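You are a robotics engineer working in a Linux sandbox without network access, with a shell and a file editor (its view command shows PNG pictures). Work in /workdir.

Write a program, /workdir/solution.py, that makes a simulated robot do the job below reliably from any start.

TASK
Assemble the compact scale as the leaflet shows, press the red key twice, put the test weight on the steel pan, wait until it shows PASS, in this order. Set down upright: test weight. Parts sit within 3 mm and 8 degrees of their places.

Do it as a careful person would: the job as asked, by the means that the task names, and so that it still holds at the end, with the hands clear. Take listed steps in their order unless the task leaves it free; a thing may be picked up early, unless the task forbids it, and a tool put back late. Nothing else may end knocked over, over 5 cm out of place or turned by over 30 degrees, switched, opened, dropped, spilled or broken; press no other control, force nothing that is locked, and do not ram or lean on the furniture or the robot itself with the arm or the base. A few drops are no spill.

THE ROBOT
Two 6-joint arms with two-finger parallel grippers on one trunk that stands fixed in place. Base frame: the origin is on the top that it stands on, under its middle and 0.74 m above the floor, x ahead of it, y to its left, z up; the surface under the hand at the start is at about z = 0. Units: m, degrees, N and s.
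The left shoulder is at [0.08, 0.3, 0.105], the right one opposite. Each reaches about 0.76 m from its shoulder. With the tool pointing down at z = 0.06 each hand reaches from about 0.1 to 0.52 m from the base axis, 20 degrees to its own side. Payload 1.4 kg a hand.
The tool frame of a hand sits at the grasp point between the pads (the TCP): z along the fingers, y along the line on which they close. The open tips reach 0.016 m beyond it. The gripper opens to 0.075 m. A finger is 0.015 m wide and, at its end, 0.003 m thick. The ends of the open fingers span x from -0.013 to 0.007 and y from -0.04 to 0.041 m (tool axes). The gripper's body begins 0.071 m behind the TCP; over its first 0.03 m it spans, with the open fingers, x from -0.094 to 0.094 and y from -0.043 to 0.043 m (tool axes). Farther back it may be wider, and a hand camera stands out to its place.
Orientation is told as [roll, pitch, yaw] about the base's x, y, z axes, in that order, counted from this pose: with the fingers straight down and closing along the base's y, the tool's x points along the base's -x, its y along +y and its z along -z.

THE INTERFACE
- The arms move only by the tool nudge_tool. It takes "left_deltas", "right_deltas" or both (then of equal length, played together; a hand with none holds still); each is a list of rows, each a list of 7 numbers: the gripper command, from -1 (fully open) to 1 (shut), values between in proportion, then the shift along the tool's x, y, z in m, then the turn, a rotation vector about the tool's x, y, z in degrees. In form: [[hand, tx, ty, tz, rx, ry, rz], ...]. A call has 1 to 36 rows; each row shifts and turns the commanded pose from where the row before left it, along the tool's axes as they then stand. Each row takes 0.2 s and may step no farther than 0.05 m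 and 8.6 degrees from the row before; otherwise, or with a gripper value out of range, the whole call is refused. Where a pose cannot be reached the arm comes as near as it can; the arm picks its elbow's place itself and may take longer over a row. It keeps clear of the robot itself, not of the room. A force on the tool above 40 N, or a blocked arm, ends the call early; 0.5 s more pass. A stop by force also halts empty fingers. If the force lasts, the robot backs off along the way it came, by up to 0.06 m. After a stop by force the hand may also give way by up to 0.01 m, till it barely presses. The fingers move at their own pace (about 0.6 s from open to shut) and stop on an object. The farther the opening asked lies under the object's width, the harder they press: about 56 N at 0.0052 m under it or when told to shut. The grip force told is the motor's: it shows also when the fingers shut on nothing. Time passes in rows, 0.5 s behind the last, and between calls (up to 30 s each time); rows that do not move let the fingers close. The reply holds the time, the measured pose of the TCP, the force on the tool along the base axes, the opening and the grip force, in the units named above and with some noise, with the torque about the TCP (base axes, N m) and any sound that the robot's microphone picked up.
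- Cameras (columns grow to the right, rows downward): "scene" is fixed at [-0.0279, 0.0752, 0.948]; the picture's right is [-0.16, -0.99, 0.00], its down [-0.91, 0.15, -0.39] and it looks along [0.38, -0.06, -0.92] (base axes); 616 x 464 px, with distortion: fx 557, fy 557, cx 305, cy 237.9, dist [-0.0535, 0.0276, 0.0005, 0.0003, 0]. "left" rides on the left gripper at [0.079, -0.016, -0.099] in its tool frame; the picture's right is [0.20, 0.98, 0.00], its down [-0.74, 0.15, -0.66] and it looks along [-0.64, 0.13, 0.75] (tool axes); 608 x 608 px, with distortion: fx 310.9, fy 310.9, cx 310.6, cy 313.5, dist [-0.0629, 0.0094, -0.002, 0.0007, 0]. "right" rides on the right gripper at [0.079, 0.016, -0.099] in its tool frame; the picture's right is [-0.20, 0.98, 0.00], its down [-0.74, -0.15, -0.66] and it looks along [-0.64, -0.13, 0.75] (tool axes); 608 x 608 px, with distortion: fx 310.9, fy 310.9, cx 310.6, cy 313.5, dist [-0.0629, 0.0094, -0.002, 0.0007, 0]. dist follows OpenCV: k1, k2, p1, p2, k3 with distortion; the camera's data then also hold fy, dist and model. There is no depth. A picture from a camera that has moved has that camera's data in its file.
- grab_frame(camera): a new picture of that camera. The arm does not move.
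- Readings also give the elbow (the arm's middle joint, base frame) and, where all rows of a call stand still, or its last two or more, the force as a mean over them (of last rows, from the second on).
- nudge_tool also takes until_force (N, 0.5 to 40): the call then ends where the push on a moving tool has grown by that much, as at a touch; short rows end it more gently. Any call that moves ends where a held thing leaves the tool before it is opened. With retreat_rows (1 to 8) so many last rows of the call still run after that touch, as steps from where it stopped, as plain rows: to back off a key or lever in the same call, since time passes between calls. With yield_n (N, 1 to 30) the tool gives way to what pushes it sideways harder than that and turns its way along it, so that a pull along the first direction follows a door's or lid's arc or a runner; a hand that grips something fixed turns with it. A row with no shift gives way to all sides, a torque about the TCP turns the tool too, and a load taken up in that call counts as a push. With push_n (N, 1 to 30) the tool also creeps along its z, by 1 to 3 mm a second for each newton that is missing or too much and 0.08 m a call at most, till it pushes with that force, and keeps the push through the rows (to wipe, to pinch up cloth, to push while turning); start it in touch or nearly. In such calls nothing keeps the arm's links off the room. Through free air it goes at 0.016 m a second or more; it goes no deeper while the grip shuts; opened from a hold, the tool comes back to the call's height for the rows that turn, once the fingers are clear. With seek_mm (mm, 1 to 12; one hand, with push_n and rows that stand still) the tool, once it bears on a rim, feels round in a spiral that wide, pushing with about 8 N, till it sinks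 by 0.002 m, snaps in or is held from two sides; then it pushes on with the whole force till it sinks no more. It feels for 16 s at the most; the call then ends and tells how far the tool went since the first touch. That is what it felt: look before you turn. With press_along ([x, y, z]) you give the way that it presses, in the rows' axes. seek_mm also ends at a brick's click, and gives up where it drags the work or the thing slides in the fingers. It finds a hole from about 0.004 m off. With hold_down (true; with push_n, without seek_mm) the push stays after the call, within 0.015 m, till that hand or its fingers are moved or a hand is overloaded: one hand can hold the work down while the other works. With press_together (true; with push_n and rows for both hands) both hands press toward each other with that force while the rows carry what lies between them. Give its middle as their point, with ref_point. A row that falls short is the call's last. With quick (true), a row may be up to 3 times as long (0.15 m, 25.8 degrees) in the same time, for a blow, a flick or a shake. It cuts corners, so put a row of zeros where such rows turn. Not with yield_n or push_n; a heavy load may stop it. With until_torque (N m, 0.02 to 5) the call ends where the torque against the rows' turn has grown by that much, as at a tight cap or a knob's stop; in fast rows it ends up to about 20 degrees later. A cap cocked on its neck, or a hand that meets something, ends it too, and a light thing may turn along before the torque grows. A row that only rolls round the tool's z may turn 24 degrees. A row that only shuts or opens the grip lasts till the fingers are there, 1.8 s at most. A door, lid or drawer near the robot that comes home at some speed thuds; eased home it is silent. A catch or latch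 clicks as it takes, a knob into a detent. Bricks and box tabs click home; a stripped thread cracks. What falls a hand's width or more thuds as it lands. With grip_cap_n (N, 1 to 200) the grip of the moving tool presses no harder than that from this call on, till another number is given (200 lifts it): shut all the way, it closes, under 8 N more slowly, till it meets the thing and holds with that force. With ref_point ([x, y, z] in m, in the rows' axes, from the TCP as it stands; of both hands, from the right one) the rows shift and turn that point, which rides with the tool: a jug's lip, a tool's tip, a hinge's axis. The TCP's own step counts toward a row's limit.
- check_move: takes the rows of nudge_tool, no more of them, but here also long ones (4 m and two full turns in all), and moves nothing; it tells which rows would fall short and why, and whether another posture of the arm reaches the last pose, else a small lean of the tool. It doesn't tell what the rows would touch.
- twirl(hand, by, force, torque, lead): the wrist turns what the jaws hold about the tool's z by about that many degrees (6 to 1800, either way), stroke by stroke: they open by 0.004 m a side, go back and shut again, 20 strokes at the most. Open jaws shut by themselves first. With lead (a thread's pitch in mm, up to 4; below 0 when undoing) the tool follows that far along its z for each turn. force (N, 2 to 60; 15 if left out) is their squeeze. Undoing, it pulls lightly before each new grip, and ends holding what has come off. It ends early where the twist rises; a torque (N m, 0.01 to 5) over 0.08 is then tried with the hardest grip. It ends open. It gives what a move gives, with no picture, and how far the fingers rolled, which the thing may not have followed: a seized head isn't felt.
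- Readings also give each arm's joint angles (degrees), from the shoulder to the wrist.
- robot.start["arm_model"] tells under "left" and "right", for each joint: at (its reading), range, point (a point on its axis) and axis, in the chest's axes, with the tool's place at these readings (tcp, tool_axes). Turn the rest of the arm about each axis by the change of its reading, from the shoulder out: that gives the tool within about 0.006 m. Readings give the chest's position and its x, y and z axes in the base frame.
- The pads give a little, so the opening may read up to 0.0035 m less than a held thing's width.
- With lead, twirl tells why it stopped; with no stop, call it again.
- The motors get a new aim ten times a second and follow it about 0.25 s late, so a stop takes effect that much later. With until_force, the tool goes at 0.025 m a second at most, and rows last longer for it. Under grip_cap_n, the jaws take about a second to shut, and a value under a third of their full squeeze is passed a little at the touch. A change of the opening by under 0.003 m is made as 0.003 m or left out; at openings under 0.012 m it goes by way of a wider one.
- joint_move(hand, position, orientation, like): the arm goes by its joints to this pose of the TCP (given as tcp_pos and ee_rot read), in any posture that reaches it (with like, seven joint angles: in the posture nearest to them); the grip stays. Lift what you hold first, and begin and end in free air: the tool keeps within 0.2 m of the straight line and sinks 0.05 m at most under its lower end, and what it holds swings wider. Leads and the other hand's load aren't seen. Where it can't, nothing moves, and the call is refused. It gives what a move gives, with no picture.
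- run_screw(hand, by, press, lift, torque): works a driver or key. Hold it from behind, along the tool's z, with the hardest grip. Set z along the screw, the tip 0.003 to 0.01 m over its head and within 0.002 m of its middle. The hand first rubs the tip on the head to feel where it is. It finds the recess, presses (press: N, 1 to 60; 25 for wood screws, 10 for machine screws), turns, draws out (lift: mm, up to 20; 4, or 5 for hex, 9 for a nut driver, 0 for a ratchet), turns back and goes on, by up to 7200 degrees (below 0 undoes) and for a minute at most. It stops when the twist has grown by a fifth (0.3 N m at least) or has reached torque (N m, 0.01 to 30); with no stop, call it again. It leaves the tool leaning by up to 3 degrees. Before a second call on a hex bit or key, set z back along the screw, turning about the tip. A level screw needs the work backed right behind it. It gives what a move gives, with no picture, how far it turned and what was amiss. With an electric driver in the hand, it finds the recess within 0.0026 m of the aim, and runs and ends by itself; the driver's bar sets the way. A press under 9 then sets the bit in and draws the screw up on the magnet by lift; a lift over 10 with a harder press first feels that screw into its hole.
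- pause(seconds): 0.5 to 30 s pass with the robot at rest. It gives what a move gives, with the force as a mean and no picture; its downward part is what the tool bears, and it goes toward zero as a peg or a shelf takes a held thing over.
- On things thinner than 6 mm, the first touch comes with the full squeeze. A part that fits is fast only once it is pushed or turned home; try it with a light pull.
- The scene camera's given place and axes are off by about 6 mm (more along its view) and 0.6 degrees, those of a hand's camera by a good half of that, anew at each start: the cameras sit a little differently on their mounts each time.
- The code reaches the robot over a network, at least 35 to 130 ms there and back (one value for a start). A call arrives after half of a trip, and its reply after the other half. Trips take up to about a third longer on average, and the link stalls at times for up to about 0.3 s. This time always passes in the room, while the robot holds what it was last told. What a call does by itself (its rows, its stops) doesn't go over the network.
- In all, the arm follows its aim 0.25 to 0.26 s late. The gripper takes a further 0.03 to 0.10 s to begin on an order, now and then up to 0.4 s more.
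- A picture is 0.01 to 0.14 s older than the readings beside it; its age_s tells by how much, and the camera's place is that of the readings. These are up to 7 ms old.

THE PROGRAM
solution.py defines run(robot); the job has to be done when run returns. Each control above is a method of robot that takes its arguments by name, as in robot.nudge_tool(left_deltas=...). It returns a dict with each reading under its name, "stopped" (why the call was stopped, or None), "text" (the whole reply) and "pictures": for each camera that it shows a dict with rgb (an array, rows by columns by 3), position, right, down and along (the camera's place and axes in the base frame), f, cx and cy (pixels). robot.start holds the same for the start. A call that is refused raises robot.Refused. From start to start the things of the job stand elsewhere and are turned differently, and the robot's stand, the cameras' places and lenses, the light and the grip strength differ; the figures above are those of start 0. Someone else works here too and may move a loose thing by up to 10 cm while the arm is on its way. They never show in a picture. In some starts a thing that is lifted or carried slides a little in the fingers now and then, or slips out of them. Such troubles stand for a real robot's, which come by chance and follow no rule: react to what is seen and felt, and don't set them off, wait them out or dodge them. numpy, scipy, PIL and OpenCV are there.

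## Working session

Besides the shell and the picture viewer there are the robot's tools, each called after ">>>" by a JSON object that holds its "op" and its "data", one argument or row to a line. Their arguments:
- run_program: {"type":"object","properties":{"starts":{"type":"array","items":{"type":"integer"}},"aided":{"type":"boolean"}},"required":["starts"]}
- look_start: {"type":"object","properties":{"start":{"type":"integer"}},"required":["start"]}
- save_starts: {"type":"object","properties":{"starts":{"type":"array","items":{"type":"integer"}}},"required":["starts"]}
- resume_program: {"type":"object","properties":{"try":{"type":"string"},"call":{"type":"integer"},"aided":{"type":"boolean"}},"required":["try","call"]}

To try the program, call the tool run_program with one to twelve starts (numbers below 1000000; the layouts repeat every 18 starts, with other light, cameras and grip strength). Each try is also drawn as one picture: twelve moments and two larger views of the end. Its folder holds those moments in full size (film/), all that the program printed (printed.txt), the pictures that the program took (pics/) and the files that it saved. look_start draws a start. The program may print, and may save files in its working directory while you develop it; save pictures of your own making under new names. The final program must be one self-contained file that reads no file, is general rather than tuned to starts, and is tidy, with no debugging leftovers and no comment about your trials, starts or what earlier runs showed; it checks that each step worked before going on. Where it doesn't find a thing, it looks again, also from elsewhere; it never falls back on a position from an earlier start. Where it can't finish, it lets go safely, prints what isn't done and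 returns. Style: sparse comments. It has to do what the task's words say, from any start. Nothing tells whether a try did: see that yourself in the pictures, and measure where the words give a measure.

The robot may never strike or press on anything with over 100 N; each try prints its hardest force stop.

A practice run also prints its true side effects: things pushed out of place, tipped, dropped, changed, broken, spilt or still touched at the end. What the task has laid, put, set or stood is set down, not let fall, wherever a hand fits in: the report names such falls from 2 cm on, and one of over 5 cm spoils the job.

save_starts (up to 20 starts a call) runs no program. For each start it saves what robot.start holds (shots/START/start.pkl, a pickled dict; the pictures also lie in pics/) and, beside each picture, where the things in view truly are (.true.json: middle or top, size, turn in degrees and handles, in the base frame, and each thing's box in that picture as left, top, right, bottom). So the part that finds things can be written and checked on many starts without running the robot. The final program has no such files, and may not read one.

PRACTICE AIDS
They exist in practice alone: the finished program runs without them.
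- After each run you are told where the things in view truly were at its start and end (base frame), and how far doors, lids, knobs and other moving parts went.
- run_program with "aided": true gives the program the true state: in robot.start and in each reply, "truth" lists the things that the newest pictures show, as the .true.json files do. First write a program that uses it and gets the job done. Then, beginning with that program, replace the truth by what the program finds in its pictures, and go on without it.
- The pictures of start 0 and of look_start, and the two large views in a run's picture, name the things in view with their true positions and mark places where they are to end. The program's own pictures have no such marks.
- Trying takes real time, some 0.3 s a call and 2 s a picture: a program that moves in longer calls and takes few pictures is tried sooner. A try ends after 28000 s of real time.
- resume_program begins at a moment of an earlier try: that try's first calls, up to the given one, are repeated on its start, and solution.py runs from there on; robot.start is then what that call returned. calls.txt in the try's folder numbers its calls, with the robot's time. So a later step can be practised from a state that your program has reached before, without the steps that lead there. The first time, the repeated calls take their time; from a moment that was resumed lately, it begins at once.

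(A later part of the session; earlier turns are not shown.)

View /workdir/v/last.png

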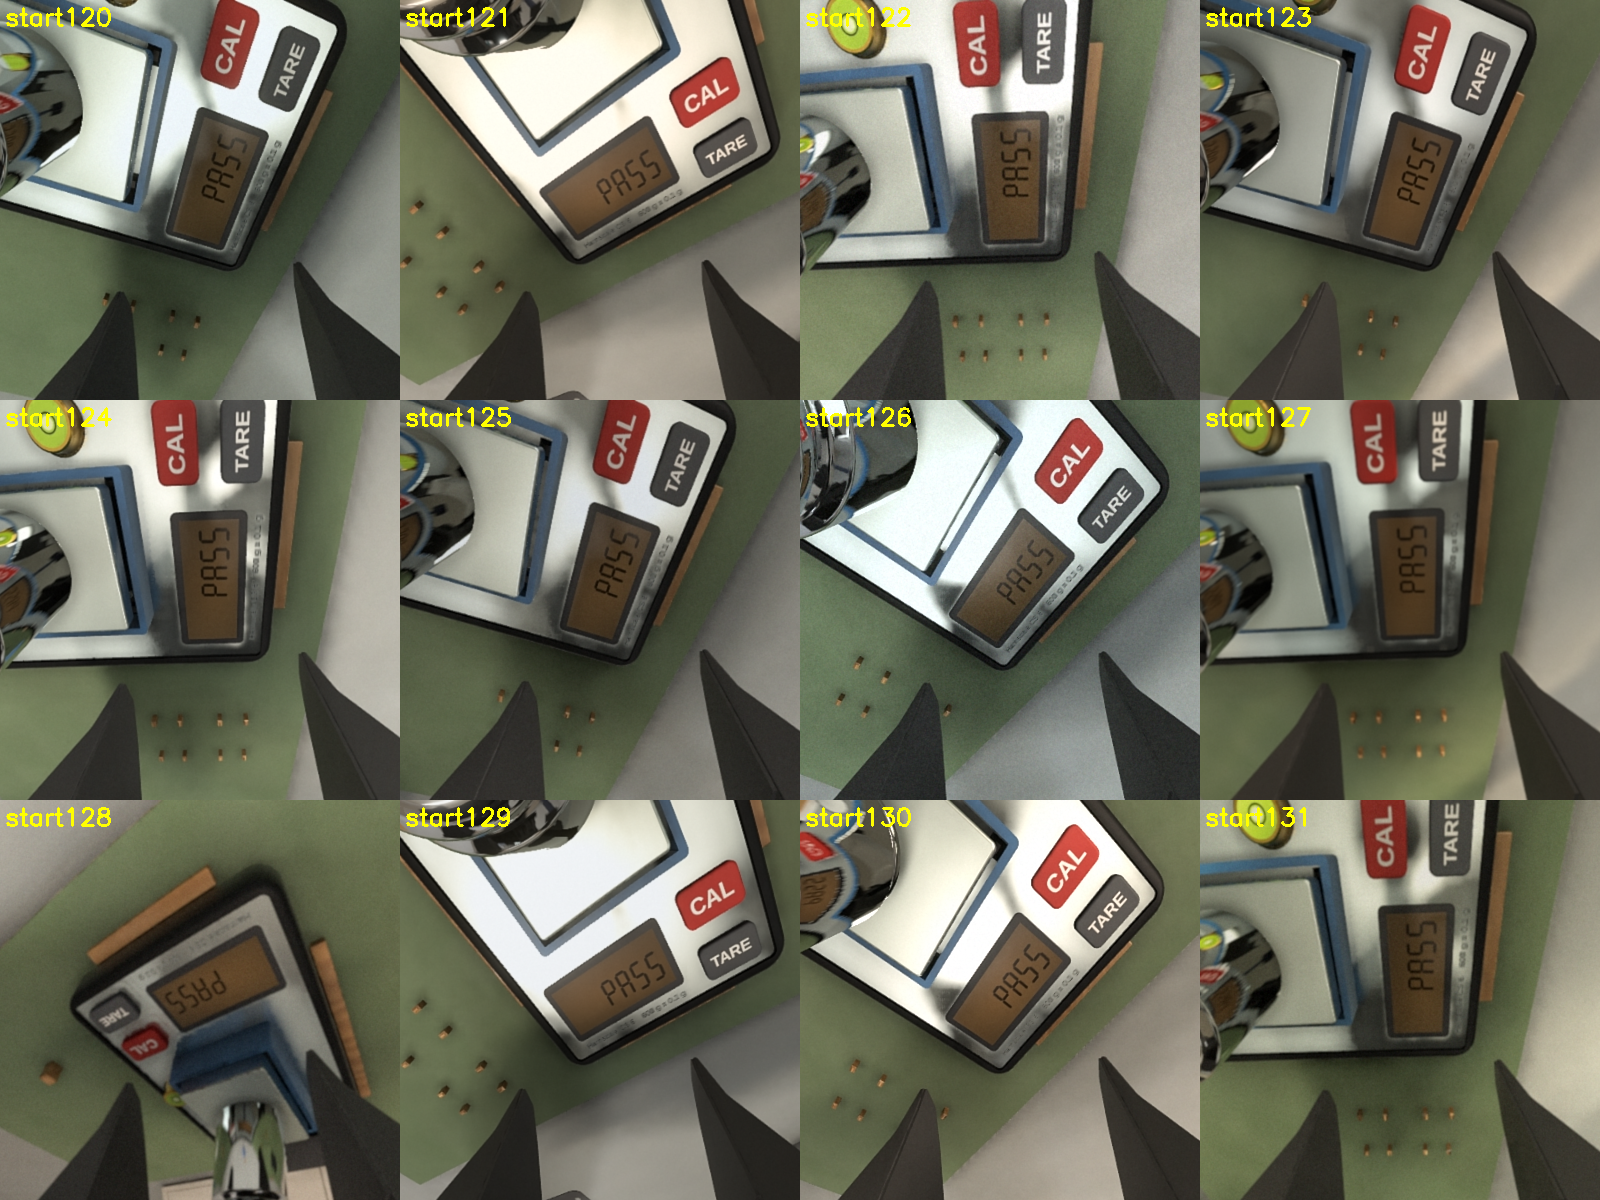

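View /workdir/runs/058_start130/film.png

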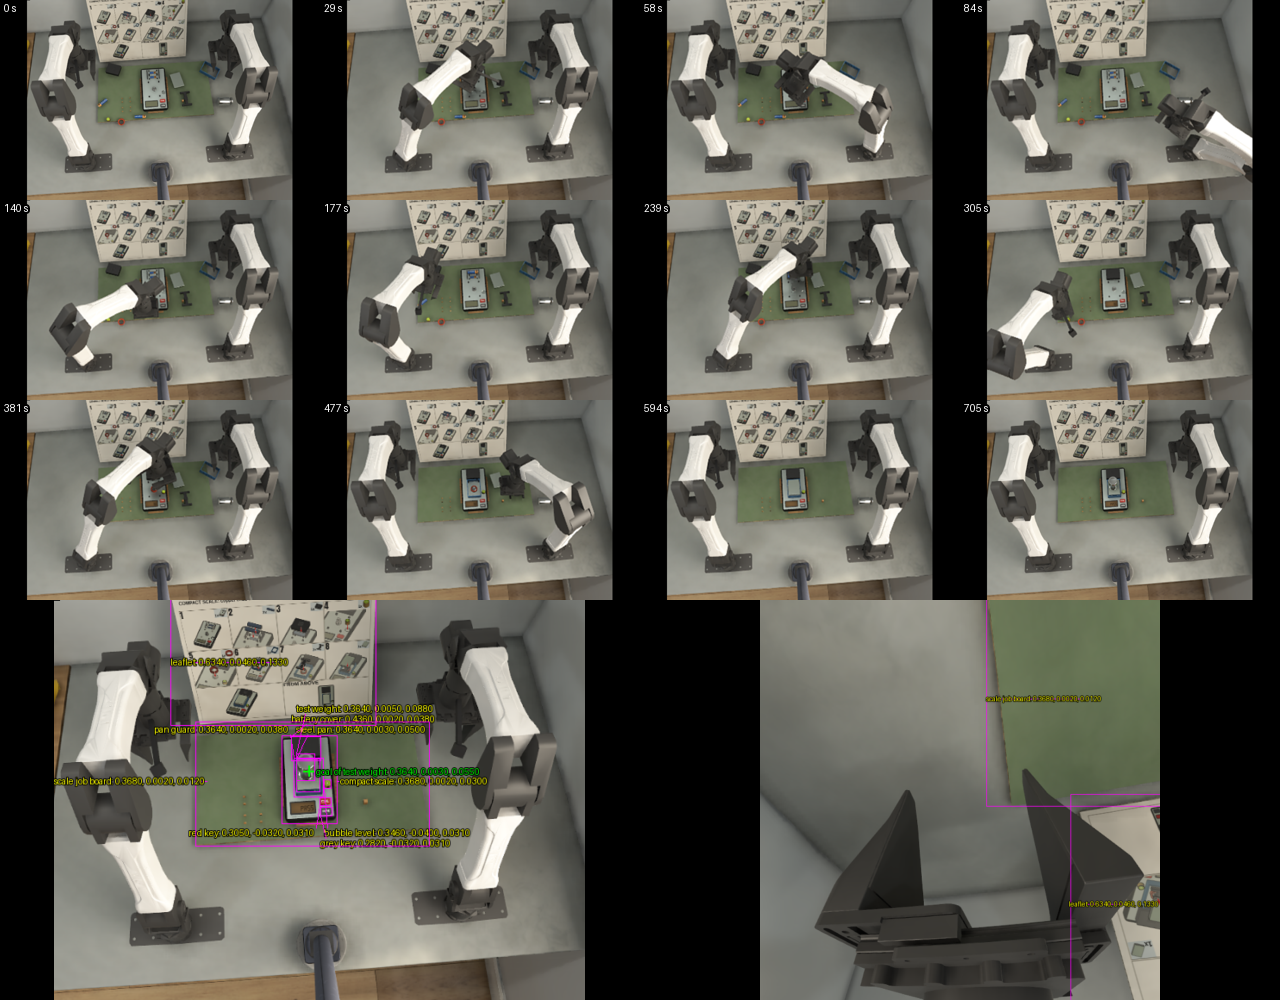

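>>> {"op": "run_program", "data": {
  "starts": [132,133,134,135,136,137,138,139,140,141,142,143],
  "aided": false
}}

```text
start 132: the program ran to its end; ended at 783 s after 561 calls; force stops 0; side effects: none; picture: runs/059_start132/film.png
truly, at the start (base frame, m): dust seal middle [0.287, -0.088, 0.014], turned 73.0 degrees; steel pan middle [0.402, -0.116, 0.014], turned -18.0 degrees; pan guard middle [0.389, -0.236, 0.018], turned -16.0 degrees; penlight battery middle [0.172, 0.057, 0.013], turned -6.0 degrees; penlight battery middle [0.25, 0.184, 0.016], turned -166.0 degrees; battery cover middle [0.436, 0.15, 0.018], turned -105.0 degrees; bubble level middle [0.169, 0.097, 0.008], turned -88.0 degrees; pan support middle [0.17, -0.24, 0.009], turned 46.0 degrees; red key middle [0.255, -0.032, 0.031], slid to -0.0 (shut 0.0, open 0.002); test weight middle [0.281, -0.175, 0.042], turned 73.0 degrees; steel pan top [0.402, -0.116, 0.019], turned -18.0 degrees; compact scale middle [0.318, 0.002, 0.03], turned -90.0 degrees; grey key middle [0.232, -0.032, 0.031], slid to -0.0 (shut 0.0, open 0.002); scale job board middle [0.318, 0.002, 0.012], turned -90.0 degrees; leaflet middle [0.578, 0.002, 0.133], turned -90.0 degrees
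truly, at the end (base frame, m): steel pan middle [0.314, 0.002, 0.05], turned -90.0 degrees; pan guard middle [0.314, 0.002, 0.038], turned -90.0 degrees; battery cover middle [0.386, 0.002, 0.038], turned -90.0 degrees; bubble level middle [0.296, -0.04, 0.031], turned 44.0 degrees; red key middle [0.255, -0.032, 0.031], slid to -0.0 (shut 0.0, open 0.002); test weight middle [0.315, 0.003, 0.088], turned 88.0 degrees; steel pan top [0.314, 0.002, 0.055], turned -90.0 degrees; compact scale middle [0.318, 0.002, 0.03], turned -90.0 degrees; grey key middle [0.232, -0.032, 0.031], slid to -0.0 (shut 0.0, open 0.002); scale job board middle [0.318, 0.002, 0.012], turned -90.0 degrees; leaflet middle [0.578, 0.002, 0.133], turned -90.0 degrees; duster middle [0.568, 0.702, 0.021], its own corners [[0.507, 0.675, 0.001], [0.473, 0.751, 0.004], [0.582, 0.651, 0.042], [0.623, 0.618, 0.001]], 21% lying open
truly, parts that move: red key slides from 0 (shut) to 2 (open) mm: -0 at the start, -0 to 1.5 on the way, -0 at the end; grey key slides from 0 (shut) to 2 (open) mm: -0 at the start, -0 to -0 on the way, -0 at the end
The scale is assembled and shows PASS.

start 133: the program ran to its end; ended at 700 s after 479 calls; force stops 0; side effects: none; picture: runs/059_start133/film.png
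truly, at the start (base frame, m): dust seal middle [0.293, 0.218, 0.011], turned -74.0 degrees; steel pan middle [0.413, -0.173, 0.014], turned -90.0 degrees; pan guard middle [0.462, -0.261, 0.018], turned -143.0 degrees; penlight battery middle [0.32, 0.14, 0.016], turned 127.0 degrees; penlight battery middle [0.287, 0.283, 0.007], turned -39.0 degrees; battery cover middle [0.448, 0.203, 0.018], turned 172.0 degrees; bubble level middle [0.243, 0.087, 0.017], turned -23.0 degrees; pan support middle [0.376, -0.275, 0.016], turned 3.0 degrees; red key middle [0.305, -0.082, 0.031], slid to -0.0 (shut 0.0, open 0.002); test weight middle [0.237, -0.287, 0.042], turned 14.0 degrees; steel pan top [0.413, -0.173, 0.019], turned -90.0 degrees; compact scale middle [0.368, -0.048, 0.03], turned -90.0 degrees; grey key middle [0.282, -0.082, 0.031], slid to -0.0 (shut 0.0, open 0.002); scale job board middle [0.368, -0.048, 0.012], turned -90.0 degrees; leaflet middle [0.628, -0.048, 0.133], turned -90.0 degrees; duster middle [0.618, 0.652, 0.021], its own corners [[0.557, 0.625, 0.001], [0.523, 0.701, 0.004], [0.632, 0.601, 0.042], [0.673, 0.568, 0.001]], 21% lying open
truly, at the end (base frame, m): dust seal middle [0.364, -0.049, 0.034], turned 45.0 degrees; steel pan middle [0.364, -0.048, 0.05], turned -90.0 degrees; pan guard middle [0.364, -0.048, 0.038], turned -90.0 degrees; battery cover middle [0.436, -0.048, 0.038], turned 90.0 degrees; bubble level middle [0.346, -0.09, 0.031], turned 161.0 degrees; pan support middle [0.364, -0.048, 0.046], turned -90.0 degrees; red key middle [0.305, -0.082, 0.031], slid to -0.0 (shut 0.0, open 0.002); test weight middle [0.364, -0.048, 0.088], turned 60.0 degrees; steel pan top [0.364, -0.048, 0.055], turned -90.0 degrees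; compact scale middle [0.368, -0.048, 0.03], turned -90.0 degrees; grey key middle [0.282, -0.082, 0.031], slid to -0.0 (shut 0.0, open 0.002); scale job board middle [0.368, -0.048, 0.012], turned -90.0 degrees; leaflet middle [0.628, -0.048, 0.133], turned -90.0 degrees; duster middle [0.618, 0.652, 0.021], its own corners [[0.557, 0.625, 0.001], [0.523, 0.701, 0.004], [0.632, 0.601, 0.042], [0.673, 0.568, 0.001]], 21% lying open
truly, parts that move: red key slides from 0 (shut) to 2 (open) mm: -0 at the start, -0 to 1.5 on the way, -0 at the end; grey key slides from 0 (shut) to 2 (open) mm: -0 at the start, -0 to -0 on the way, -0 at the end
Looking again: the battery is not where it was.
The scale is assembled and shows PASS.

start 134: the program ran to its end; ended at 598 s after 437 calls; force stops 0; side effects: none; picture: runs/059_start134/film.png
truly, at the start (base frame, m): dust seal middle [0.18, 0.014, 0.012], turned 70.0 degrees; steel pan middle [0.363, -0.123, 0.014], turned -90.0 degrees; pan guard middle [0.37, -0.25, 0.018], turned 164.0 degrees; penlight battery middle [0.175, 0.308, 0.007], turned 34.0 degrees; penlight battery middle [0.227, 0.184, 0.016], turned -122.0 degrees; battery cover middle [0.351, 0.116, 0.018], turned 101.0 degrees; bubble level middle [0.294, 0.198, 0.017], turned 150.0 degrees; pan support middle [0.253, -0.123, 0.019], turned -90.0 degrees; red key middle [0.255, -0.032, 0.031], slid to -0.0 (shut 0.0, open 0.002); test weight middle [0.211, -0.193, 0.042], turned -23.0 degrees; steel pan top [0.363, -0.123, 0.019], turned -90.0 degrees; compact scale middle [0.318, 0.002, 0.03], turned -90.0 degrees; leaflet middle [0.578, 0.053, 0.133], turned -89.0 degrees; scale job board middle [0.318, 0.002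, 0.012], turned -90.0 degrees; grey key middle [0.232, -0.032, 0.031], slid to -0.0 (shut 0.0, open 0.002); duster middle [0.568, 0.702, 0.021], its own corners [[0.507, 0.675, 0.001], [0.473, 0.751, 0.004], [0.582, 0.651, 0.042], [0.623, 0.618, 0.001]], 21% lying open
truly, at the end (base frame, m): steel pan middle [0.313, 0.002, 0.05], turned -90.0 degrees; pan guard middle [0.314, 0.002, 0.038], turned 90.0 degrees; battery cover middle [0.386, 0.002, 0.038], turned 90.0 degrees; bubble level middle [0.296, -0.04, 0.031], turned 179.0 degrees; red key middle [0.255, -0.032, 0.031], slid to -0.0 (shut 0.0, open 0.002); test weight middle [0.314, 0.003, 0.088], turned -110.0 degrees; steel pan top [0.313, 0.002, 0.055], turned -90.0 degrees; compact scale middle [0.318, 0.002, 0.03], turned -90.0 degrees; leaflet middle [0.578, 0.053, 0.133], turned -89.0 degrees; scale job board middle [0.318, 0.002, 0.012], turned -90.0 degrees; grey key middle [0.232, -0.032, 0.031], slid to -0.0 (shut 0.0, open 0.002); duster middle [0.568, 0.702, 0.021], its own corners [[0.507, 0.675, 0.001], [0.473, 0.751, 0.004], [0.582, 0.651, 0.042], [0.623, 0.618, 0.001]], 21% lying open
truly, parts that move: red key slides from 0 (shut) to 2 (open) mm: -0 at the start, -0 to 1.5 on the way, -0 at the end; grey key slides from 0 (shut) to 2 (open) mm: -0 at the start, -0 to -0 on the way, -0 at the end
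The scale is assembled and shows PASS.

start 135: the program ran to its end; ended at 751 s after 514 calls; force stops 0; side effects: none; picture: runs/059_start135/film.png
truly, at the start (base frame, m): dust seal middle [0.246, 0.242, 0.014], turned -40.0 degrees; steel pan middle [0.413, -0.073, 0.014], turned -90.0 degrees; pan guard middle [0.456, -0.16, 0.018], turned 146.0 degrees; penlight battery middle [0.254, 0.178, 0.016], turned 57.0 degrees; penlight battery middle [0.369, 0.19, 0.016], turned -35.0 degrees; battery cover middle [0.478, 0.272, 0.018], turned -133.0 degrees; bubble level middle [0.242, 0.1, 0.017], turned 172.0 degrees; pan support middle [0.247, -0.08, 0.016], turned -124.0 degrees; red key middle [0.305, 0.018, 0.031], slid to -0.0 (shut 0.0, open 0.002); test weight middle [0.363, -0.193, 0.042], turned -145.0 degrees; steel pan top [0.413, -0.073, 0.019], turned -90.0 degrees; compact scale middle [0.368, 0.052, 0.03], turned -90.0 degrees; scale job board middle [0.368, 0.052, 0.012], turned -90.0 degrees; grey key middle [0.282, 0.018, 0.031], slid to -0.0 (shut 0.0, open 0.002); leaflet middle [0.628, 0.052, 0.133], turned -90.0 degrees
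truly, at the end (base frame, m): steel pan middle [0.363, 0.052, 0.05], turned -90.0 degrees; pan guard middle [0.363, 0.051, 0.038], turned 90.0 degrees; battery cover middle [0.436, 0.052, 0.038], turned 90.0 degrees; bubble level middle [0.346, 0.01, 0.031], turned 143.0 degrees; red key middle [0.305, 0.017, 0.031], slid to -0.0 (shut 0.0, open 0.002); test weight middle [0.363, 0.051, 0.088], turned 119.0 degrees; steel pan top [0.363, 0.052, 0.055], turned -90.0 degrees; compact scale middle [0.368, 0.052, 0.03], turned -90.0 degrees; scale job board middle [0.368, 0.052, 0.012], turned -90.0 degrees; grey key middle [0.282, 0.017, 0.031], slid to -0.0 (shut 0.0, open 0.002); leaflet middle [0.628, 0.052, 0.133], turned -90.0 degrees
truly, parts that move: red key slides from 0 (shut) to 2 (open) mm: -0 at the start, -0 to 1.5 on the way, -0 at the end; grey key slides from 0 (shut) to 2 (open) mm: -0 at the start, -0 to -0 on the way, -0 at the end
Looking again: the battery has slipped from the hand.
The scale is assembled and shows PASS.

start 136: the program ran to its end; ended at 650 s after 464 calls; force stops 0; side effects: none; picture: runs/059_start136/film.png
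truly, at the start (base frame, m): dust seal middle [0.227, 0.293, 0.011], turned 145.0 degrees; steel pan middle [0.454, -0.068, 0.014], turned -176.0 degrees; pan guard middle [0.445, -0.158, 0.018], turned -94.0 degrees; penlight battery middle [0.383, 0.3, 0.016], turned -84.0 degrees; penlight battery middle [0.25, 0.25, 0.016], turned 176.0 degrees; battery cover middle [0.47, 0.196, 0.018], turned -10.0 degrees; bubble level middle [0.239, 0.172, 0.017], turned -71.0 degrees; pan support middle [0.335, -0.13, 0.016], turned -83.0 degrees; red key middle [0.305, 0.018, 0.031], slid to -0.0 (shut 0.0, open 0.002); test weight middle [0.27, -0.2, 0.042], turned -25.0 degrees; steel pan top [0.454, -0.068, 0.019], turned -176.0 degrees; compact scale middle [0.368, 0.052, 0.03], turned -90.0 degrees; scale job board middle [0.368, 0.052, 0.012], turned -90.0 degrees; grey key middle [0.282, 0.018, 0.031], slid to -0.0 (shut 0.0, open 0.002); leaflet middle [0.622, 0.066, 0.133], turned -91.0 degrees
truly, at the end (base frame, m): steel pan middle [0.364, 0.052, 0.05], turned 90.0 degrees; pan guard middle [0.365, 0.052, 0.038], turned -90.0 degrees; battery cover middle [0.436, 0.052, 0.038], turned -90.0 degrees; bubble level middle [0.346, 0.01, 0.031], turned -56.0 degrees; red key middle [0.305, 0.018, 0.031], slid to -0.0 (shut 0.0, open 0.002); test weight middle [0.366, 0.052, 0.088], turned -174.0 degrees; steel pan top [0.364, 0.052, 0.055], turned -90.0 degrees; compact scale middle [0.368, 0.052, 0.03], turned -90.0 degrees; scale job board middle [0.368, 0.052, 0.012], turned -90.0 degrees; grey key middle [0.282, 0.018, 0.031], slid to -0.0 (shut 0.0, open 0.002); leaflet middle [0.622, 0.066, 0.133], turned -91.0 degrees
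truly, parts that move: red key slides from 0 (shut) to 2 (open) mm: -0 at the start, -0 to 1.5 on the way, -0 at the end; grey key slides from 0 (shut) to 2 (open) mm: -0 at the start, -0 to -0 on the way, -0 at the end
The scale is assembled and shows PASS.

start 137: the program ran to its end; ended at 617 s after 435 calls; force stops 0; side effects: none; picture: runs/059_start137/film.png
truly, at the start (base frame, m): dust seal middle [0.242, 0.105, 0.014], turned 110.0 degrees; steel pan middle [0.449, -0.16, 0.014], turned -78.0 degrees; pan guard middle [0.38, -0.317, 0.016], turned 77.0 degrees; penlight battery middle [0.2, -0.091, 0.007], turned -99.0 degrees; penlight battery middle [0.31, 0.205, 0.016], turned 18.0 degrees; battery cover middle [0.478, 0.081, 0.018], turned -173.0 degrees; bubble level middle [0.38, 0.06, 0.017], turned -55.0 degrees; pan support middle [0.376, 0.159, 0.016], turned -172.0 degrees; red key middle [0.305, -0.082, 0.031], slid to -0.0 (shut 0.0, open 0.002); test weight middle [0.263, -0.301, 0.042], turned 76.0 degrees; steel pan top [0.449, -0.16, 0.019], turned -78.0 degrees; compact scale middle [0.368, -0.048, 0.03], turned -90.0 degrees; grey key middle [0.282, -0.082, 0.031], slid to -0.0 (shut 0.0, open 0.002); scale job board middle [0.368, -0.048, 0.012], turned -90.0 degrees; leaflet middle [0.628, -0.048, 0.133], turned -90.0 degrees; duster middle [0.618, 0.652, 0.021], its own corners [[0.557, 0.625, 0.001], [0.523, 0.701, 0.004], [0.632, 0.601, 0.042], [0.673, 0.568, 0.001]], 21% lying open
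truly, at the end (base frame, m): dust seal middle [0.364, -0.047, 0.034], turned -70.0 degrees; steel pan middle [0.364, -0.048, 0.05], turned -90.0 degrees; pan guard middle [0.364, -0.048, 0.038], turned 90.0 degrees; battery cover middle [0.436, -0.048, 0.038], turned 89.0 degrees; bubble level middle [0.346, -0.089, 0.031], turned -96.0 degrees; pan support middle [0.364, -0.047, 0.046], turned -90.0 degrees; red key middle [0.305, -0.081, 0.031], slid to -0.0 (shut 0.0, open 0.002); test weight middle [0.365, -0.047, 0.088], turned 70.0 degrees; steel pan top [0.364, -0.048, 0.055], turned -90.0 degrees; compact scale middle [0.368, -0.047, 0.03], turned -90.0 degrees; grey key middle [0.282, -0.081, 0.031], slid to -0.0 (shut 0.0, open 0.002); scale job board middle [0.368, -0.048, 0.012], turned -90.0 degrees; leaflet middle [0.628, -0.048, 0.133], turned -90.0 degrees; duster middle [0.618, 0.652, 0.021], its own corners [[0.557, 0.625, 0.001], [0.523, 0.701, 0.004], [0.632, 0.601, 0.042], [0.673, 0.568, 0.001]], 21% lying open
truly, parts that move: red key slides from 0 (shut) to 2 (open) mm: -0 at the start, -0 to 1.5 on the way, -0 at the end; grey key slides from 0 (shut) to 2 (open) mm: -0 at the start, -0 to -0 on the way, -0 at the end
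The scale is assembled and shows PASS.

start 138: the program ran to its end; ended at 629 s after 450 calls; force stops 0; side effects: none; picture: runs/059_start138/film.png
truly, at the start (base frame, m): dust seal middle [0.18, 0.233, 0.013], turned -91.0 degrees; steel pan middle [0.406, -0.139, 0.014], turned 151.0 degrees; pan guard middle [0.415, -0.259, 0.017], turned 120.0 degrees; penlight battery middle [0.175, 0.015, 0.014], turned 160.0 degrees; penlight battery middle [0.185, 0.091, 0.016], turned -159.0 degrees; battery cover middle [0.422, 0.124, 0.018], turned -4.0 degrees; bubble level middle [0.279, 0.179, 0.017], turned 178.0 degrees; pan support middle [0.186, -0.106, 0.016], turned -59.0 degrees; red key middle [0.255, -0.032, 0.031], slid to -0.0 (shut 0.0, open 0.002); test weight middle [0.281, -0.186, 0.042], turned 34.0 degrees; steel pan top [0.406, -0.139, 0.019], turned 151.0 degrees; compact scale middle [0.318, 0.002, 0.03], turned -90.0 degrees; leaflet middle [0.573, 0.04, 0.133], turned -91.0 degrees; scale job board middle [0.318, 0.002, 0.012], turned -90.0 degrees; grey key middle [0.232, -0.032, 0.031], slid to -0.0 (shut 0.0, open 0.002); duster middle [0.568, 0.702, 0.021], its own corners [[0.507, 0.675, 0.001], [0.473, 0.751, 0.004], [0.582, 0.651, 0.042], [0.623, 0.618, 0.001]], 21% lying open
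truly, at the end (base frame, m): steel pan middle [0.314, 0.002, 0.05], turned 90.0 degrees; pan guard middle [0.314, 0.001, 0.038], turned 90.0 degrees; battery cover middle [0.386, 0.001, 0.038], turned -90.0 degrees; bubble level middle [0.296, -0.04, 0.031], turned -138.0 degrees; red key middle [0.255, -0.032, 0.031], slid to -0.0 (shut 0.0, open 0.002); test weight middle [0.314, 0.002, 0.088], turned -132.0 degrees; steel pan top [0.314, 0.002, 0.055], turned -90.0 degrees; compact scale middle [0.318, 0.002, 0.03], turned -90.0 degrees; leaflet middle [0.573, 0.04, 0.133], turned -91.0 degrees; scale job board middle [0.318, 0.002, 0.012], turned -90.0 degrees; grey key middle [0.232, -0.032, 0.031], slid to -0.0 (shut 0.0, open 0.002); duster middle [0.568, 0.702, 0.021], its own corners [[0.507, 0.675, 0.001], [0.473, 0.751, 0.004], [0.582, 0.651, 0.042], [0.623, 0.618, 0.001]], 21% lying open
truly, parts that move: red key slides from 0 (shut) to 2 (open) mm: -0 at the start, -0 to 1.5 on the way, -0 at the end; grey key slides from 0 (shut) to 2 (open) mm: -0 at the start, -0 to -0 on the way, -0 at the end
The scale is assembled and shows PASS.

start 139: the program ran to its end; ended at 577 s after 420 calls; force stops 0; side effects: none; picture: runs/059_start139/film.png
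truly, at the start (base frame, m): dust seal middle [0.18, 0.134, 0.012], turned 101.0 degrees; steel pan middle [0.37, -0.081, 0.014], turned 77.0 degrees; pan guard middle [0.392, -0.186, 0.018], turned 64.0 degrees; penlight battery middle [0.204, 0.293, 0.016], turned -67.0 degrees; penlight battery middle [0.278, 0.182, 0.016], turned -90.0 degrees; battery cover middle [0.404, 0.225, 0.018], turned -36.0 degrees; bubble level middle [0.32, 0.161, 0.017], turned -29.0 degrees; pan support middle [0.276, -0.101, 0.016], turned 88.0 degrees; red key middle [0.255, 0.018, 0.031], slid to -0.0 (shut 0.0, open 0.002); test weight middle [0.238, -0.165, 0.042], turned -123.0 degrees; steel pan top [0.37, -0.081, 0.019], turned 77.0 degrees; compact scale middle [0.318, 0.052, 0.03], turned -90.0 degrees; leaflet middle [0.584, 0.089, 0.133], turned -91.0 degrees; scale job board middle [0.318, 0.052, 0.012], turned -90.0 degrees; grey key middle [0.232, 0.018, 0.031], slid to -0.0 (shut 0.0, open 0.002)
truly, at the end (base frame, m): steel pan middle [0.313, 0.052, 0.05], turned 90.0 degrees; pan guard middle [0.313, 0.053, 0.038], turned 90.0 degrees; battery cover middle [0.386, 0.053, 0.038], turned -90.0 degrees; bubble level middle [0.296, 0.01, 0.031], turned -34.0 degrees; red key middle [0.255, 0.018, 0.031], slid to -0.0 (shut 0.0, open 0.002); test weight middle [0.314, 0.053, 0.088], turned 164.0 degrees; steel pan top [0.313, 0.052, 0.055], turned -90.0 degrees; compact scale middle [0.318, 0.052, 0.03], turned -90.0 degrees; leaflet middle [0.584, 0.089, 0.133], turned -91.0 degrees; scale job board middle [0.318, 0.052, 0.012], turned -90.0 degrees; grey key middle [0.232, 0.018, 0.031], slid to -0.0 (shut 0.0, open 0.002)
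truly, parts that move: red key slides from 0 (shut) to 2 (open) mm: -0 at the start, -0 to 1.5 on the way, -0 at the end; grey key slides from 0 (shut) to 2 (open) mm: -0 at the start, -0 to -0 on the way, -0 at the end
The scale is assembled and shows PASS.

start 140: the program ran to its end; ended at 706 s after 499 calls; force stops 0; side effects: none; picture: runs/059_start140/film.png
truly, at the start (base frame, m): dust seal middle [0.335, 0.021, 0.014], turned 56.0 degrees; steel pan middle [0.47, 0.027, 0.014], turned 6.0 degrees; pan guard middle [0.456, -0.336, 0.018], turned -10.0 degrees; penlight battery middle [0.308, -0.195, 0.016], turned 37.0 degrees; penlight battery middle [0.279, 0.16, 0.016], turned 110.0 degrees; battery cover middle [0.474, 0.133, 0.018], turned -112.0 degrees; bubble level middle [0.262, -0.206, 0.017], turned 88.0 degrees; pan support middle [0.322, -0.273, 0.016], turned -154.0 degrees; red key middle [0.305, -0.132, 0.031], slid to -0.0 (shut 0.0, open 0.002); test weight middle [0.239, -0.291, 0.042], turned -99.0 degrees; steel pan top [0.47, 0.027, 0.019], turned 6.0 degrees; compact scale middle [0.368, -0.098, 0.03], turned -90.0 degrees; grey key middle [0.282, -0.132, 0.031], slid to -0.0 (shut 0.0, open 0.002); scale job board middle [0.368, -0.098, 0.012], turned -90.0 degrees; leaflet middle [0.628, -0.098, 0.133], turned -90.0 degrees; duster middle [0.618, 0.602, 0.021], its own corners [[0.557, 0.575, 0.001], [0.523, 0.651, 0.004], [0.632, 0.551, 0.042], [0.673, 0.518, 0.001]], 21% lying open
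truly, at the end (base frame, m): steel pan middle [0.364, -0.097, 0.05], turned 90.0 degrees; pan guard middle [0.363, -0.098, 0.038], turned -90.0 degrees; battery cover middle [0.436, -0.097, 0.038], turned 90.0 degrees; bubble level middle [0.346, -0.139, 0.031], turned 87.0 degrees; red key middle [0.305, -0.131, 0.031], slid to -0.0 (shut 0.0, open 0.002); test weight middle [0.365, -0.099, 0.088], turned -73.0 degrees; steel pan top [0.364, -0.097, 0.055], turned -90.0 degrees; compact scale middle [0.368, -0.097, 0.03], turned -90.0 degrees; grey key middle [0.282, -0.131, 0.031], slid to -0.0 (shut 0.0, open 0.002); scale job board middle [0.368, -0.098, 0.012], turned -90.0 degrees; leaflet middle [0.628, -0.098, 0.133], turned -90.0 degrees; duster middle [0.618, 0.602, 0.021], its own corners [[0.557, 0.575, 0.001], [0.523, 0.651, 0.004], [0.632, 0.551, 0.042], [0.673, 0.518, 0.001]], 21% lying open
truly, parts that move: red key slides from 0 (shut) to 2 (open) mm: -0 at the start, -0 to 1.5 on the way, -0 at the end; grey key slides from 0 (shut) to 2 (open) mm: -0 at the start, -0 to -0 on the way, -0 at the end
Looking again: the pan support is not where it was.
The scale is assembled and shows PASS.

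start 141: the program ran to its end; ended at 587 s after 399 calls; force stops 0; side effects: none; picture: runs/059_start141/film.png
truly, at the start (base frame, m): dust seal middle [0.238, 0.201, 0.014], turned -127.0 degrees; steel pan middle [0.389, -0.15, 0.014], turned 87.0 degrees; pan guard middle [0.415, -0.318, 0.016], turned -88.0 degrees; penlight battery middle [0.234, -0.046, 0.016], turned 69.0 degrees; penlight battery middle [0.236, 0.077, 0.016], turned 162.0 degrees; battery cover middle [0.445, 0.143, 0.018], turned -22.0 degrees; bubble level middle [0.361, 0.069, 0.017], turned -163.0 degrees; pan support middle [0.221, -0.263, 0.009], turned 179.0 degrees; red key middle [0.305, -0.082, 0.031], slid to -0.0 (shut 0.0, open 0.002); test weight middle [0.321, -0.222, 0.042], turned -50.0 degrees; steel pan top [0.389, -0.15, 0.019], turned 87.0 degrees; compact scale middle [0.368, -0.048, 0.03], turned -90.0 degrees; grey key middle [0.282, -0.082, 0.031], slid to -0.0 (shut 0.0, open 0.002); scale job board middle [0.368, -0.048, 0.012], turned -90.0 degrees; leaflet middle [0.618, -0.087, 0.133], turned -90.0 degrees; duster middle [0.618, 0.652, 0.021], its own corners [[0.557, 0.625, 0.001], [0.523, 0.701, 0.004], [0.632, 0.601, 0.042], [0.673, 0.568, 0.001]], 21% lying open
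truly, at the end (base frame, m): dust seal middle [0.365, -0.048, 0.034], turned 45.0 degrees; steel pan middle [0.365, -0.048, 0.05], turned 90.0 degrees; pan guard middle [0.365, -0.048, 0.038], turned -90.0 degrees; battery cover middle [0.437, -0.048, 0.038], turned -90.0 degrees; bubble level middle [0.347, -0.09, 0.03], turned 123.0 degrees; red key middle [0.306, -0.082, 0.031], slid to -0.0 (shut 0.0, open 0.002); test weight middle [0.367, -0.049, 0.088], turned -22.0 degrees; steel pan top [0.365, -0.048, 0.055], turned -90.0 degrees; compact scale middle [0.369, -0.048, 0.03], turned -90.0 degrees; grey key middle [0.283, -0.082, 0.031], slid to -0.0 (shut 0.0, open 0.002); scale job board middle [0.368, -0.048, 0.012], turned -90.0 degrees; leaflet middle [0.618, -0.087, 0.133], turned -90.0 degrees; duster middle [0.618, 0.652, 0.021], its own corners [[0.557, 0.625, 0.001], [0.523, 0.701, 0.004], [0.632, 0.601, 0.042], [0.673, 0.568, 0.001]], 21% lying open
truly, parts that move: red key slides from 0 (shut) to 2 (open) mm: -0 at the start, -0 to 1.5 on the way, -0 at the end; grey key slides from 0 (shut) to 2 (open) mm: -0 at the start, -0 to -0 on the way, -0 at the end
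The scale is assembled and shows PASS.

start 142: the program ran to its end; ended at 763 s after 548 calls; force stops 0; side effects: none; picture: runs/059_start142/film.png
truly, at the start (base frame, m): dust seal middle [0.247, 0.229, 0.014], turned -173.0 degrees; steel pan middle [0.339, -0.146, 0.014], turned 167.0 degrees; pan guard middle [0.419, -0.262, 0.017], turned -10.0 degrees; penlight battery middle [0.178, 0.121, 0.015], turned -5.0 degrees; penlight battery middle [0.308, 0.103, 0.016], turned 89.0 degrees; battery cover middle [0.402, 0.127, 0.018], turned 117.0 degrees; bubble level middle [0.235, 0.081, 0.017], turned 174.0 degrees; pan support middle [0.251, -0.213, 0.016], turned -12.0 degrees; red key middle [0.255, -0.032, 0.031], slid to -0.0 (shut 0.0, open 0.002); test weight middle [0.123, -0.132, 0.019], turned -91.0 degrees; steel pan top [0.339, -0.146, 0.019], turned 167.0 degrees; compact scale middle [0.318, 0.002, 0.03], turned -90.0 degrees; scale job board middle [0.318, 0.002, 0.012], turned -90.0 degrees; grey key middle [0.232, -0.032, 0.031], slid to -0.0 (shut 0.0, open 0.002); leaflet middle [0.586, 0.014, 0.133], turned -90.0 degrees; duster middle [0.568, 0.702, 0.021], its own corners [[0.507, 0.675, 0.001], [0.473, 0.751, 0.004], [0.582, 0.651, 0.042], [0.623, 0.618, 0.001]], 21% lying open
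truly, at the end (base frame, m): steel pan middle [0.314, 0.002, 0.05], turned 90.0 degrees; pan guard middle [0.314, 0.003, 0.038], turned 90.0 degrees; battery cover middle [0.386, 0.002, 0.038], turned 90.0 degrees; bubble level middle [0.296, -0.04, 0.031], turned -97.0 degrees; red key middle [0.255, -0.032, 0.031], slid to -0.0 (shut 0.0, open 0.002); test weight middle [0.315, 0.001, 0.088], turned 134.0 degrees; steel pan top [0.314, 0.002, 0.055], turned -90.0 degrees; compact scale middle [0.318, 0.002, 0.03], turned -90.0 degrees; scale job board middle [0.318, 0.002, 0.012], turned -90.0 degrees; grey key middle [0.232, -0.032, 0.031], slid to -0.0 (shut 0.0, open 0.002); leaflet middle [0.586, 0.014, 0.133], turned -90.0 degrees; duster middle [0.568, 0.702, 0.021], its own corners [[0.507, 0.675, 0.001], [0.473, 0.751, 0.004], [0.582, 0.651, 0.042], [0.623, 0.618, 0.001]], 21% lying open
truly, parts that move: red key slides from 0 (shut) to 2 (open) mm: -0 at the start, -0 to 1.5 on the way, -0 at the end; grey key slides from 0 (shut) to 2 (open) mm: -0 at the start, -0 to -0 on the way, -0 at the end
Looking again: the pan guard is not where it was.
The scale is assembled and shows PASS.

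start 143: the program ran to its end; ended at 687 s after 464 calls; force stops 0; side effects: none; picture: runs/059_start143/film.png
truly, at the start (base frame, m): dust seal middle [0.285, 0.252, 0.014], turned -4.0 degrees; steel pan middle [0.413, -0.123, 0.014], turned -90.0 degrees; pan guard middle [0.395, -0.231, 0.018], turned -163.0 degrees; penlight battery middle [0.307, 0.199, 0.016], turned -174.0 degrees; penlight battery middle [0.236, 0.163, 0.016], turned 4.0 degrees; battery cover middle [0.429, 0.12, 0.018], turned -177.0 degrees; bubble level middle [0.239, -0.089, 0.017], turned 13.0 degrees; pan support middle [0.32, -0.115, 0.016], turned 157.0 degrees; red key middle [0.305, -0.032, 0.031], slid to -0.0 (shut 0.0, open 0.002); test weight middle [0.252, 0.102, 0.042], turned 130.0 degrees; steel pan top [0.413, -0.123, 0.019], turned -90.0 degrees; compact scale middle [0.368, 0.002, 0.03], turned -90.0 degrees; grey key middle [0.282, -0.032, 0.031], slid to -0.0 (shut 0.0, open 0.002); scale job board middle [0.368, 0.002, 0.012], turned -90.0 degrees; leaflet middle [0.634, 0.006, 0.133], turned -90.0 degrees
truly, at the end (base frame, m): steel pan middle [0.364, 0.002, 0.05], turned -90.0 degrees; pan guard middle [0.364, 0.002, 0.038], turned 90.0 degrees; battery cover middle [0.436, 0.002, 0.038], turned 90.0 degrees; bubble level middle [0.346, -0.04, 0.031], turned -45.0 degrees; red key middle [0.305, -0.032, 0.031], slid to -0.0 (shut 0.0, open 0.002); test weight middle [0.363, 0.003, 0.088], turned 115.0 degrees; steel pan top [0.364, 0.002, 0.055], turned -90.0 degrees; compact scale middle [0.368, 0.002, 0.03], turned -90.0 degrees; grey key middle [0.282, -0.032, 0.031], slid to -0.0 (shut 0.0, open 0.002); scale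 job board middle [0.368, 0.002, 0.012], turned -90.0 degrees; leaflet middle [0.634, 0.006, 0.133], turned -90.0 degrees
truly, parts that move: red key slides from 0 (shut) to 2 (open) mm: -0 at the start, -0 to 1.5 on the way, -0 at the end; grey key slides from 0 (shut) to 2 (open) mm: -0 at the start, -0 to -0 on the way, -0 at the end
The scale is assembled and shows PASS.
```

```bash
cd /workdir && python3 dev/last.py 059; cat dev/last.py; ls runs/059_start135/pics | wc -l; cat dev/mont.py
```

```text
import sys,glob,cv2,numpy as np
run=sys.argv[1]; ims=[]
for d in sorted(glob.glob(f'/workdir/runs/{run}_start*'),key=lambda d:int(d.split('start')[-1])):
    f=sorted(glob.glob(d+'/pics/*.png'),key=lambda f:int(f.split('/')[-1].split('_')[0]))[-1]
    im=cv2.imread(f)[0:400,100:500].copy()
    cv2.putText(im,d.split('_')[-1],(5,25),0,0.8,(0,255,255),2); ims.append(im)
while len(ims)%4: ims.append(ims[0]*0)
cv2.imwrite('/workdir/v/last.png',np.vstack([np.hstack(ims[i:i+4]) for i in range(0,len(ims),4)]))
274
import sys,glob,cv2,numpy as np
d,a,b=sys.argv[1],int(sys.argv[2]),int(sys.argv[3]); step=int(sys.argv[4]) if len(sys.argv)>4 else 1
fs=[f for f in sorted(glob.glob(f'/workdir/runs/{d}/pics/*.png'),key=lambda f:int(f.split('/')[-1].split('_')[0])) if a<=int(f.split('/')[-1].split('_')[0])<=b][::step]
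ims=[]
for f in fs[:20]:
    im=cv2.imread(f)
    im=cv2.resize(im[130:450,140:460],(320,320))
    cv2.putText(im,f.split('/')[-1][:-4],(5,20),0,0.6,(0,255,255),2); ims.append(im)
while len(ims)%5: ims.append(ims[0]*0)
cv2.imwrite('/workdir/v/mont.png',np.vstack([np.hstack(ims[i:i+5]) for i in range(0,len(ims),5)])); print(len(fs))
```

View /workdir/v/last.png

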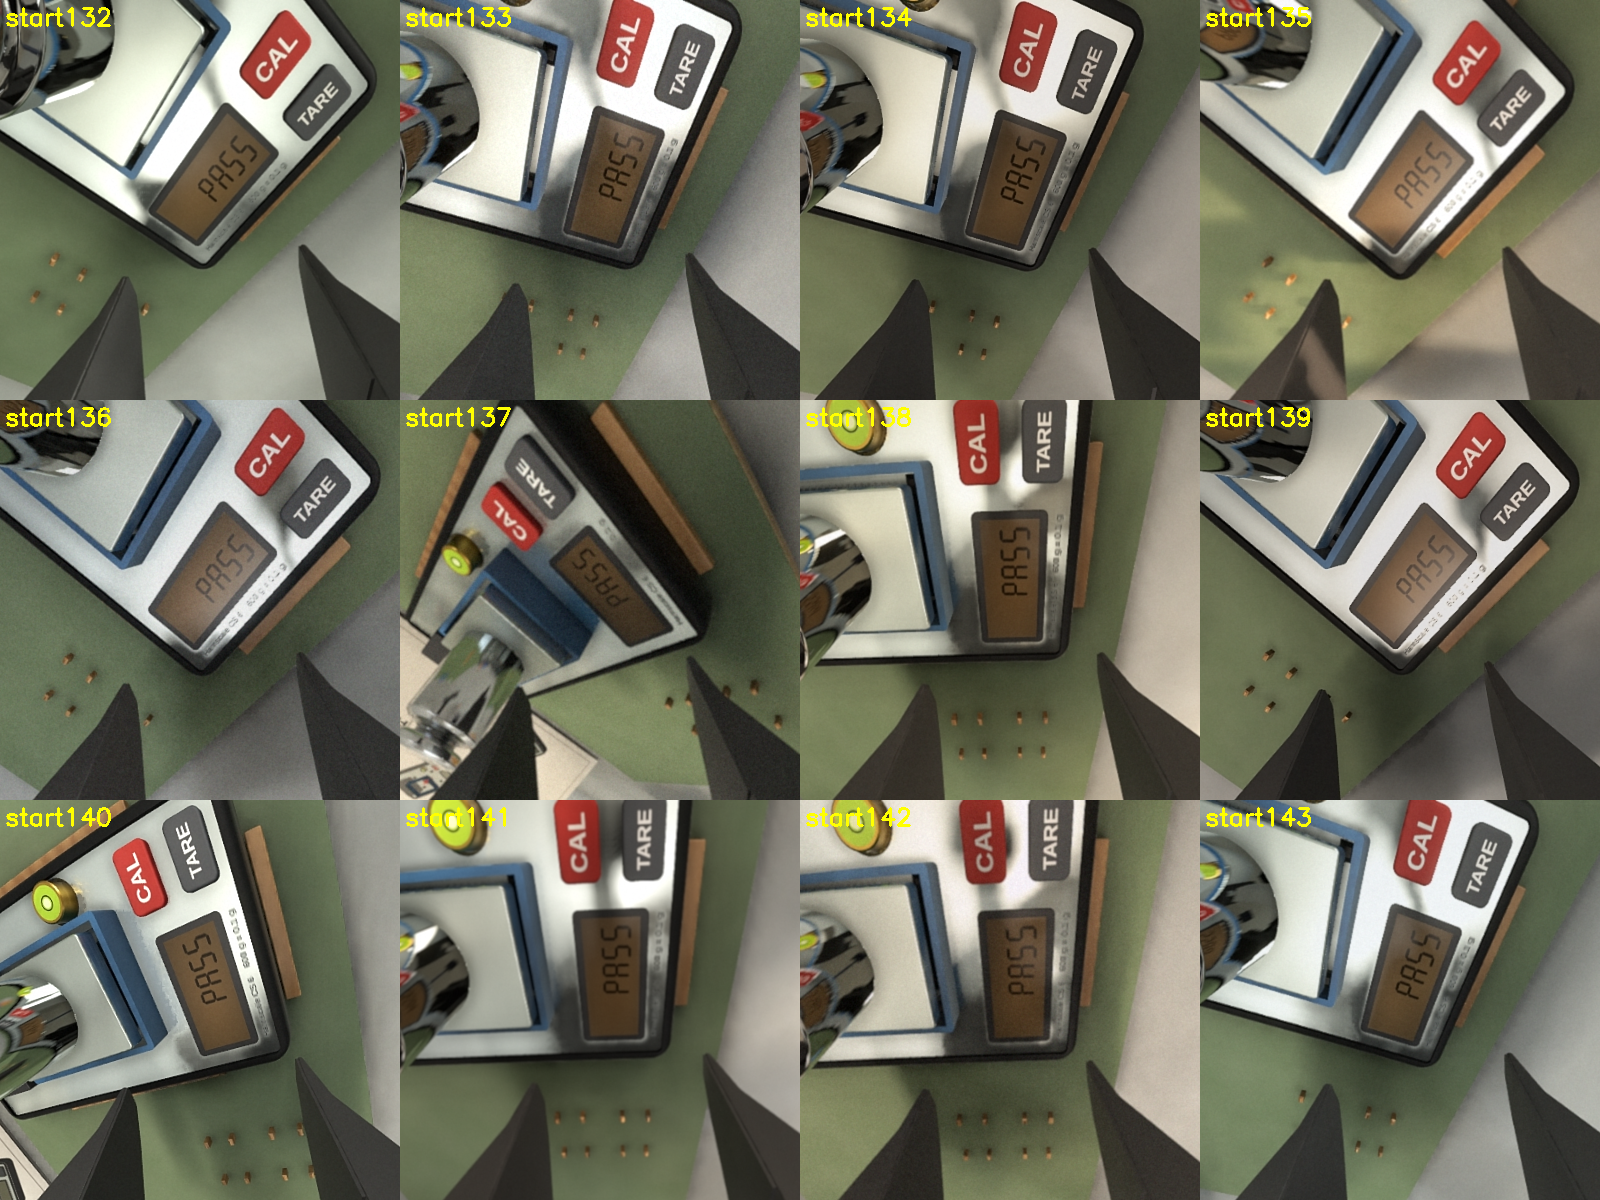

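```bash
cd /workdir && cat > dev/hidden.py <<'EOF'
import sys,glob,json,cv2,numpy as np
# per try: the last picture in which the seal (red) and the batteries show at their seats
def pics(d): return sorted(glob.glob(d+'/pics/*.png'),key=lambda f:int(f.split('/')[-1].split('_')[0]))
ims=[]
for run in sys.argv[1:]:
  for d in sorted(glob.glob(f'/workdir/runs/{run}_start*'),key=lambda d:int(d.split('start')[-1])):
    best=None
    for f in pics(d):
        if 'scene' in f: continue
        im=cv2.imread(f); h=cv2.cvtColor(cv2.GaussianBlur(im,(5,5),0),cv2.COLOR_BGR2HSV).astype(int)
        red=((h[...,0]<10)|(h[...,0]>172))&(h[...,1]>140)&(h[...,2]>50)
        blue=(h[...,0]>95)&(h[...,0]<118)&(h[...,1]>90)&(h[...,2]>30)
        n,lab,st,_=cv2.connectedComponentsWithStats(np.uint8(blue))
        if n<2: continue
        k=1+st[1:,4].argmax()
        if st[k,4]<2500: continue
        hull=np.zeros(red.shape,np.uint8); cv2.fillConvexPoly(hull,cv2.convexHull(np.argwhere(lab==k)[:,::-1].astype(np.int32)),1)
        r=red&(hull>0)
        if r.sum()>700: 
            c=np.argwhere(hull).mean(0).astype(int); cand=(r.sum(),f,c,im)
            if best is None or cand[0]>0.6*best[0]: best=cand
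    if best is None: print('none',d); continue
    _,f,c,im=best
    im=cv2.copyMakeBorder(im,150,150,150,150,0)[c[0]+20:c[0]+280,c[1]+20:c[1]+280].copy()
    cv2.putText(im,d.split('start')[-1]+' '+f.split('/')[-1][:3],(5,20),0,0.6,(0,255,255),2); ims.append(im)
while len(ims)%6: ims.append(ims[0]*0)
cv2.imwrite('/workdir/v/hidden.png',np.vstack([np.hstack(ims[i:i+6]) for i in range(0,len(ims),6)]))
EOF
python3 dev/hidden.py 058 059
```

```text
(no output)
```

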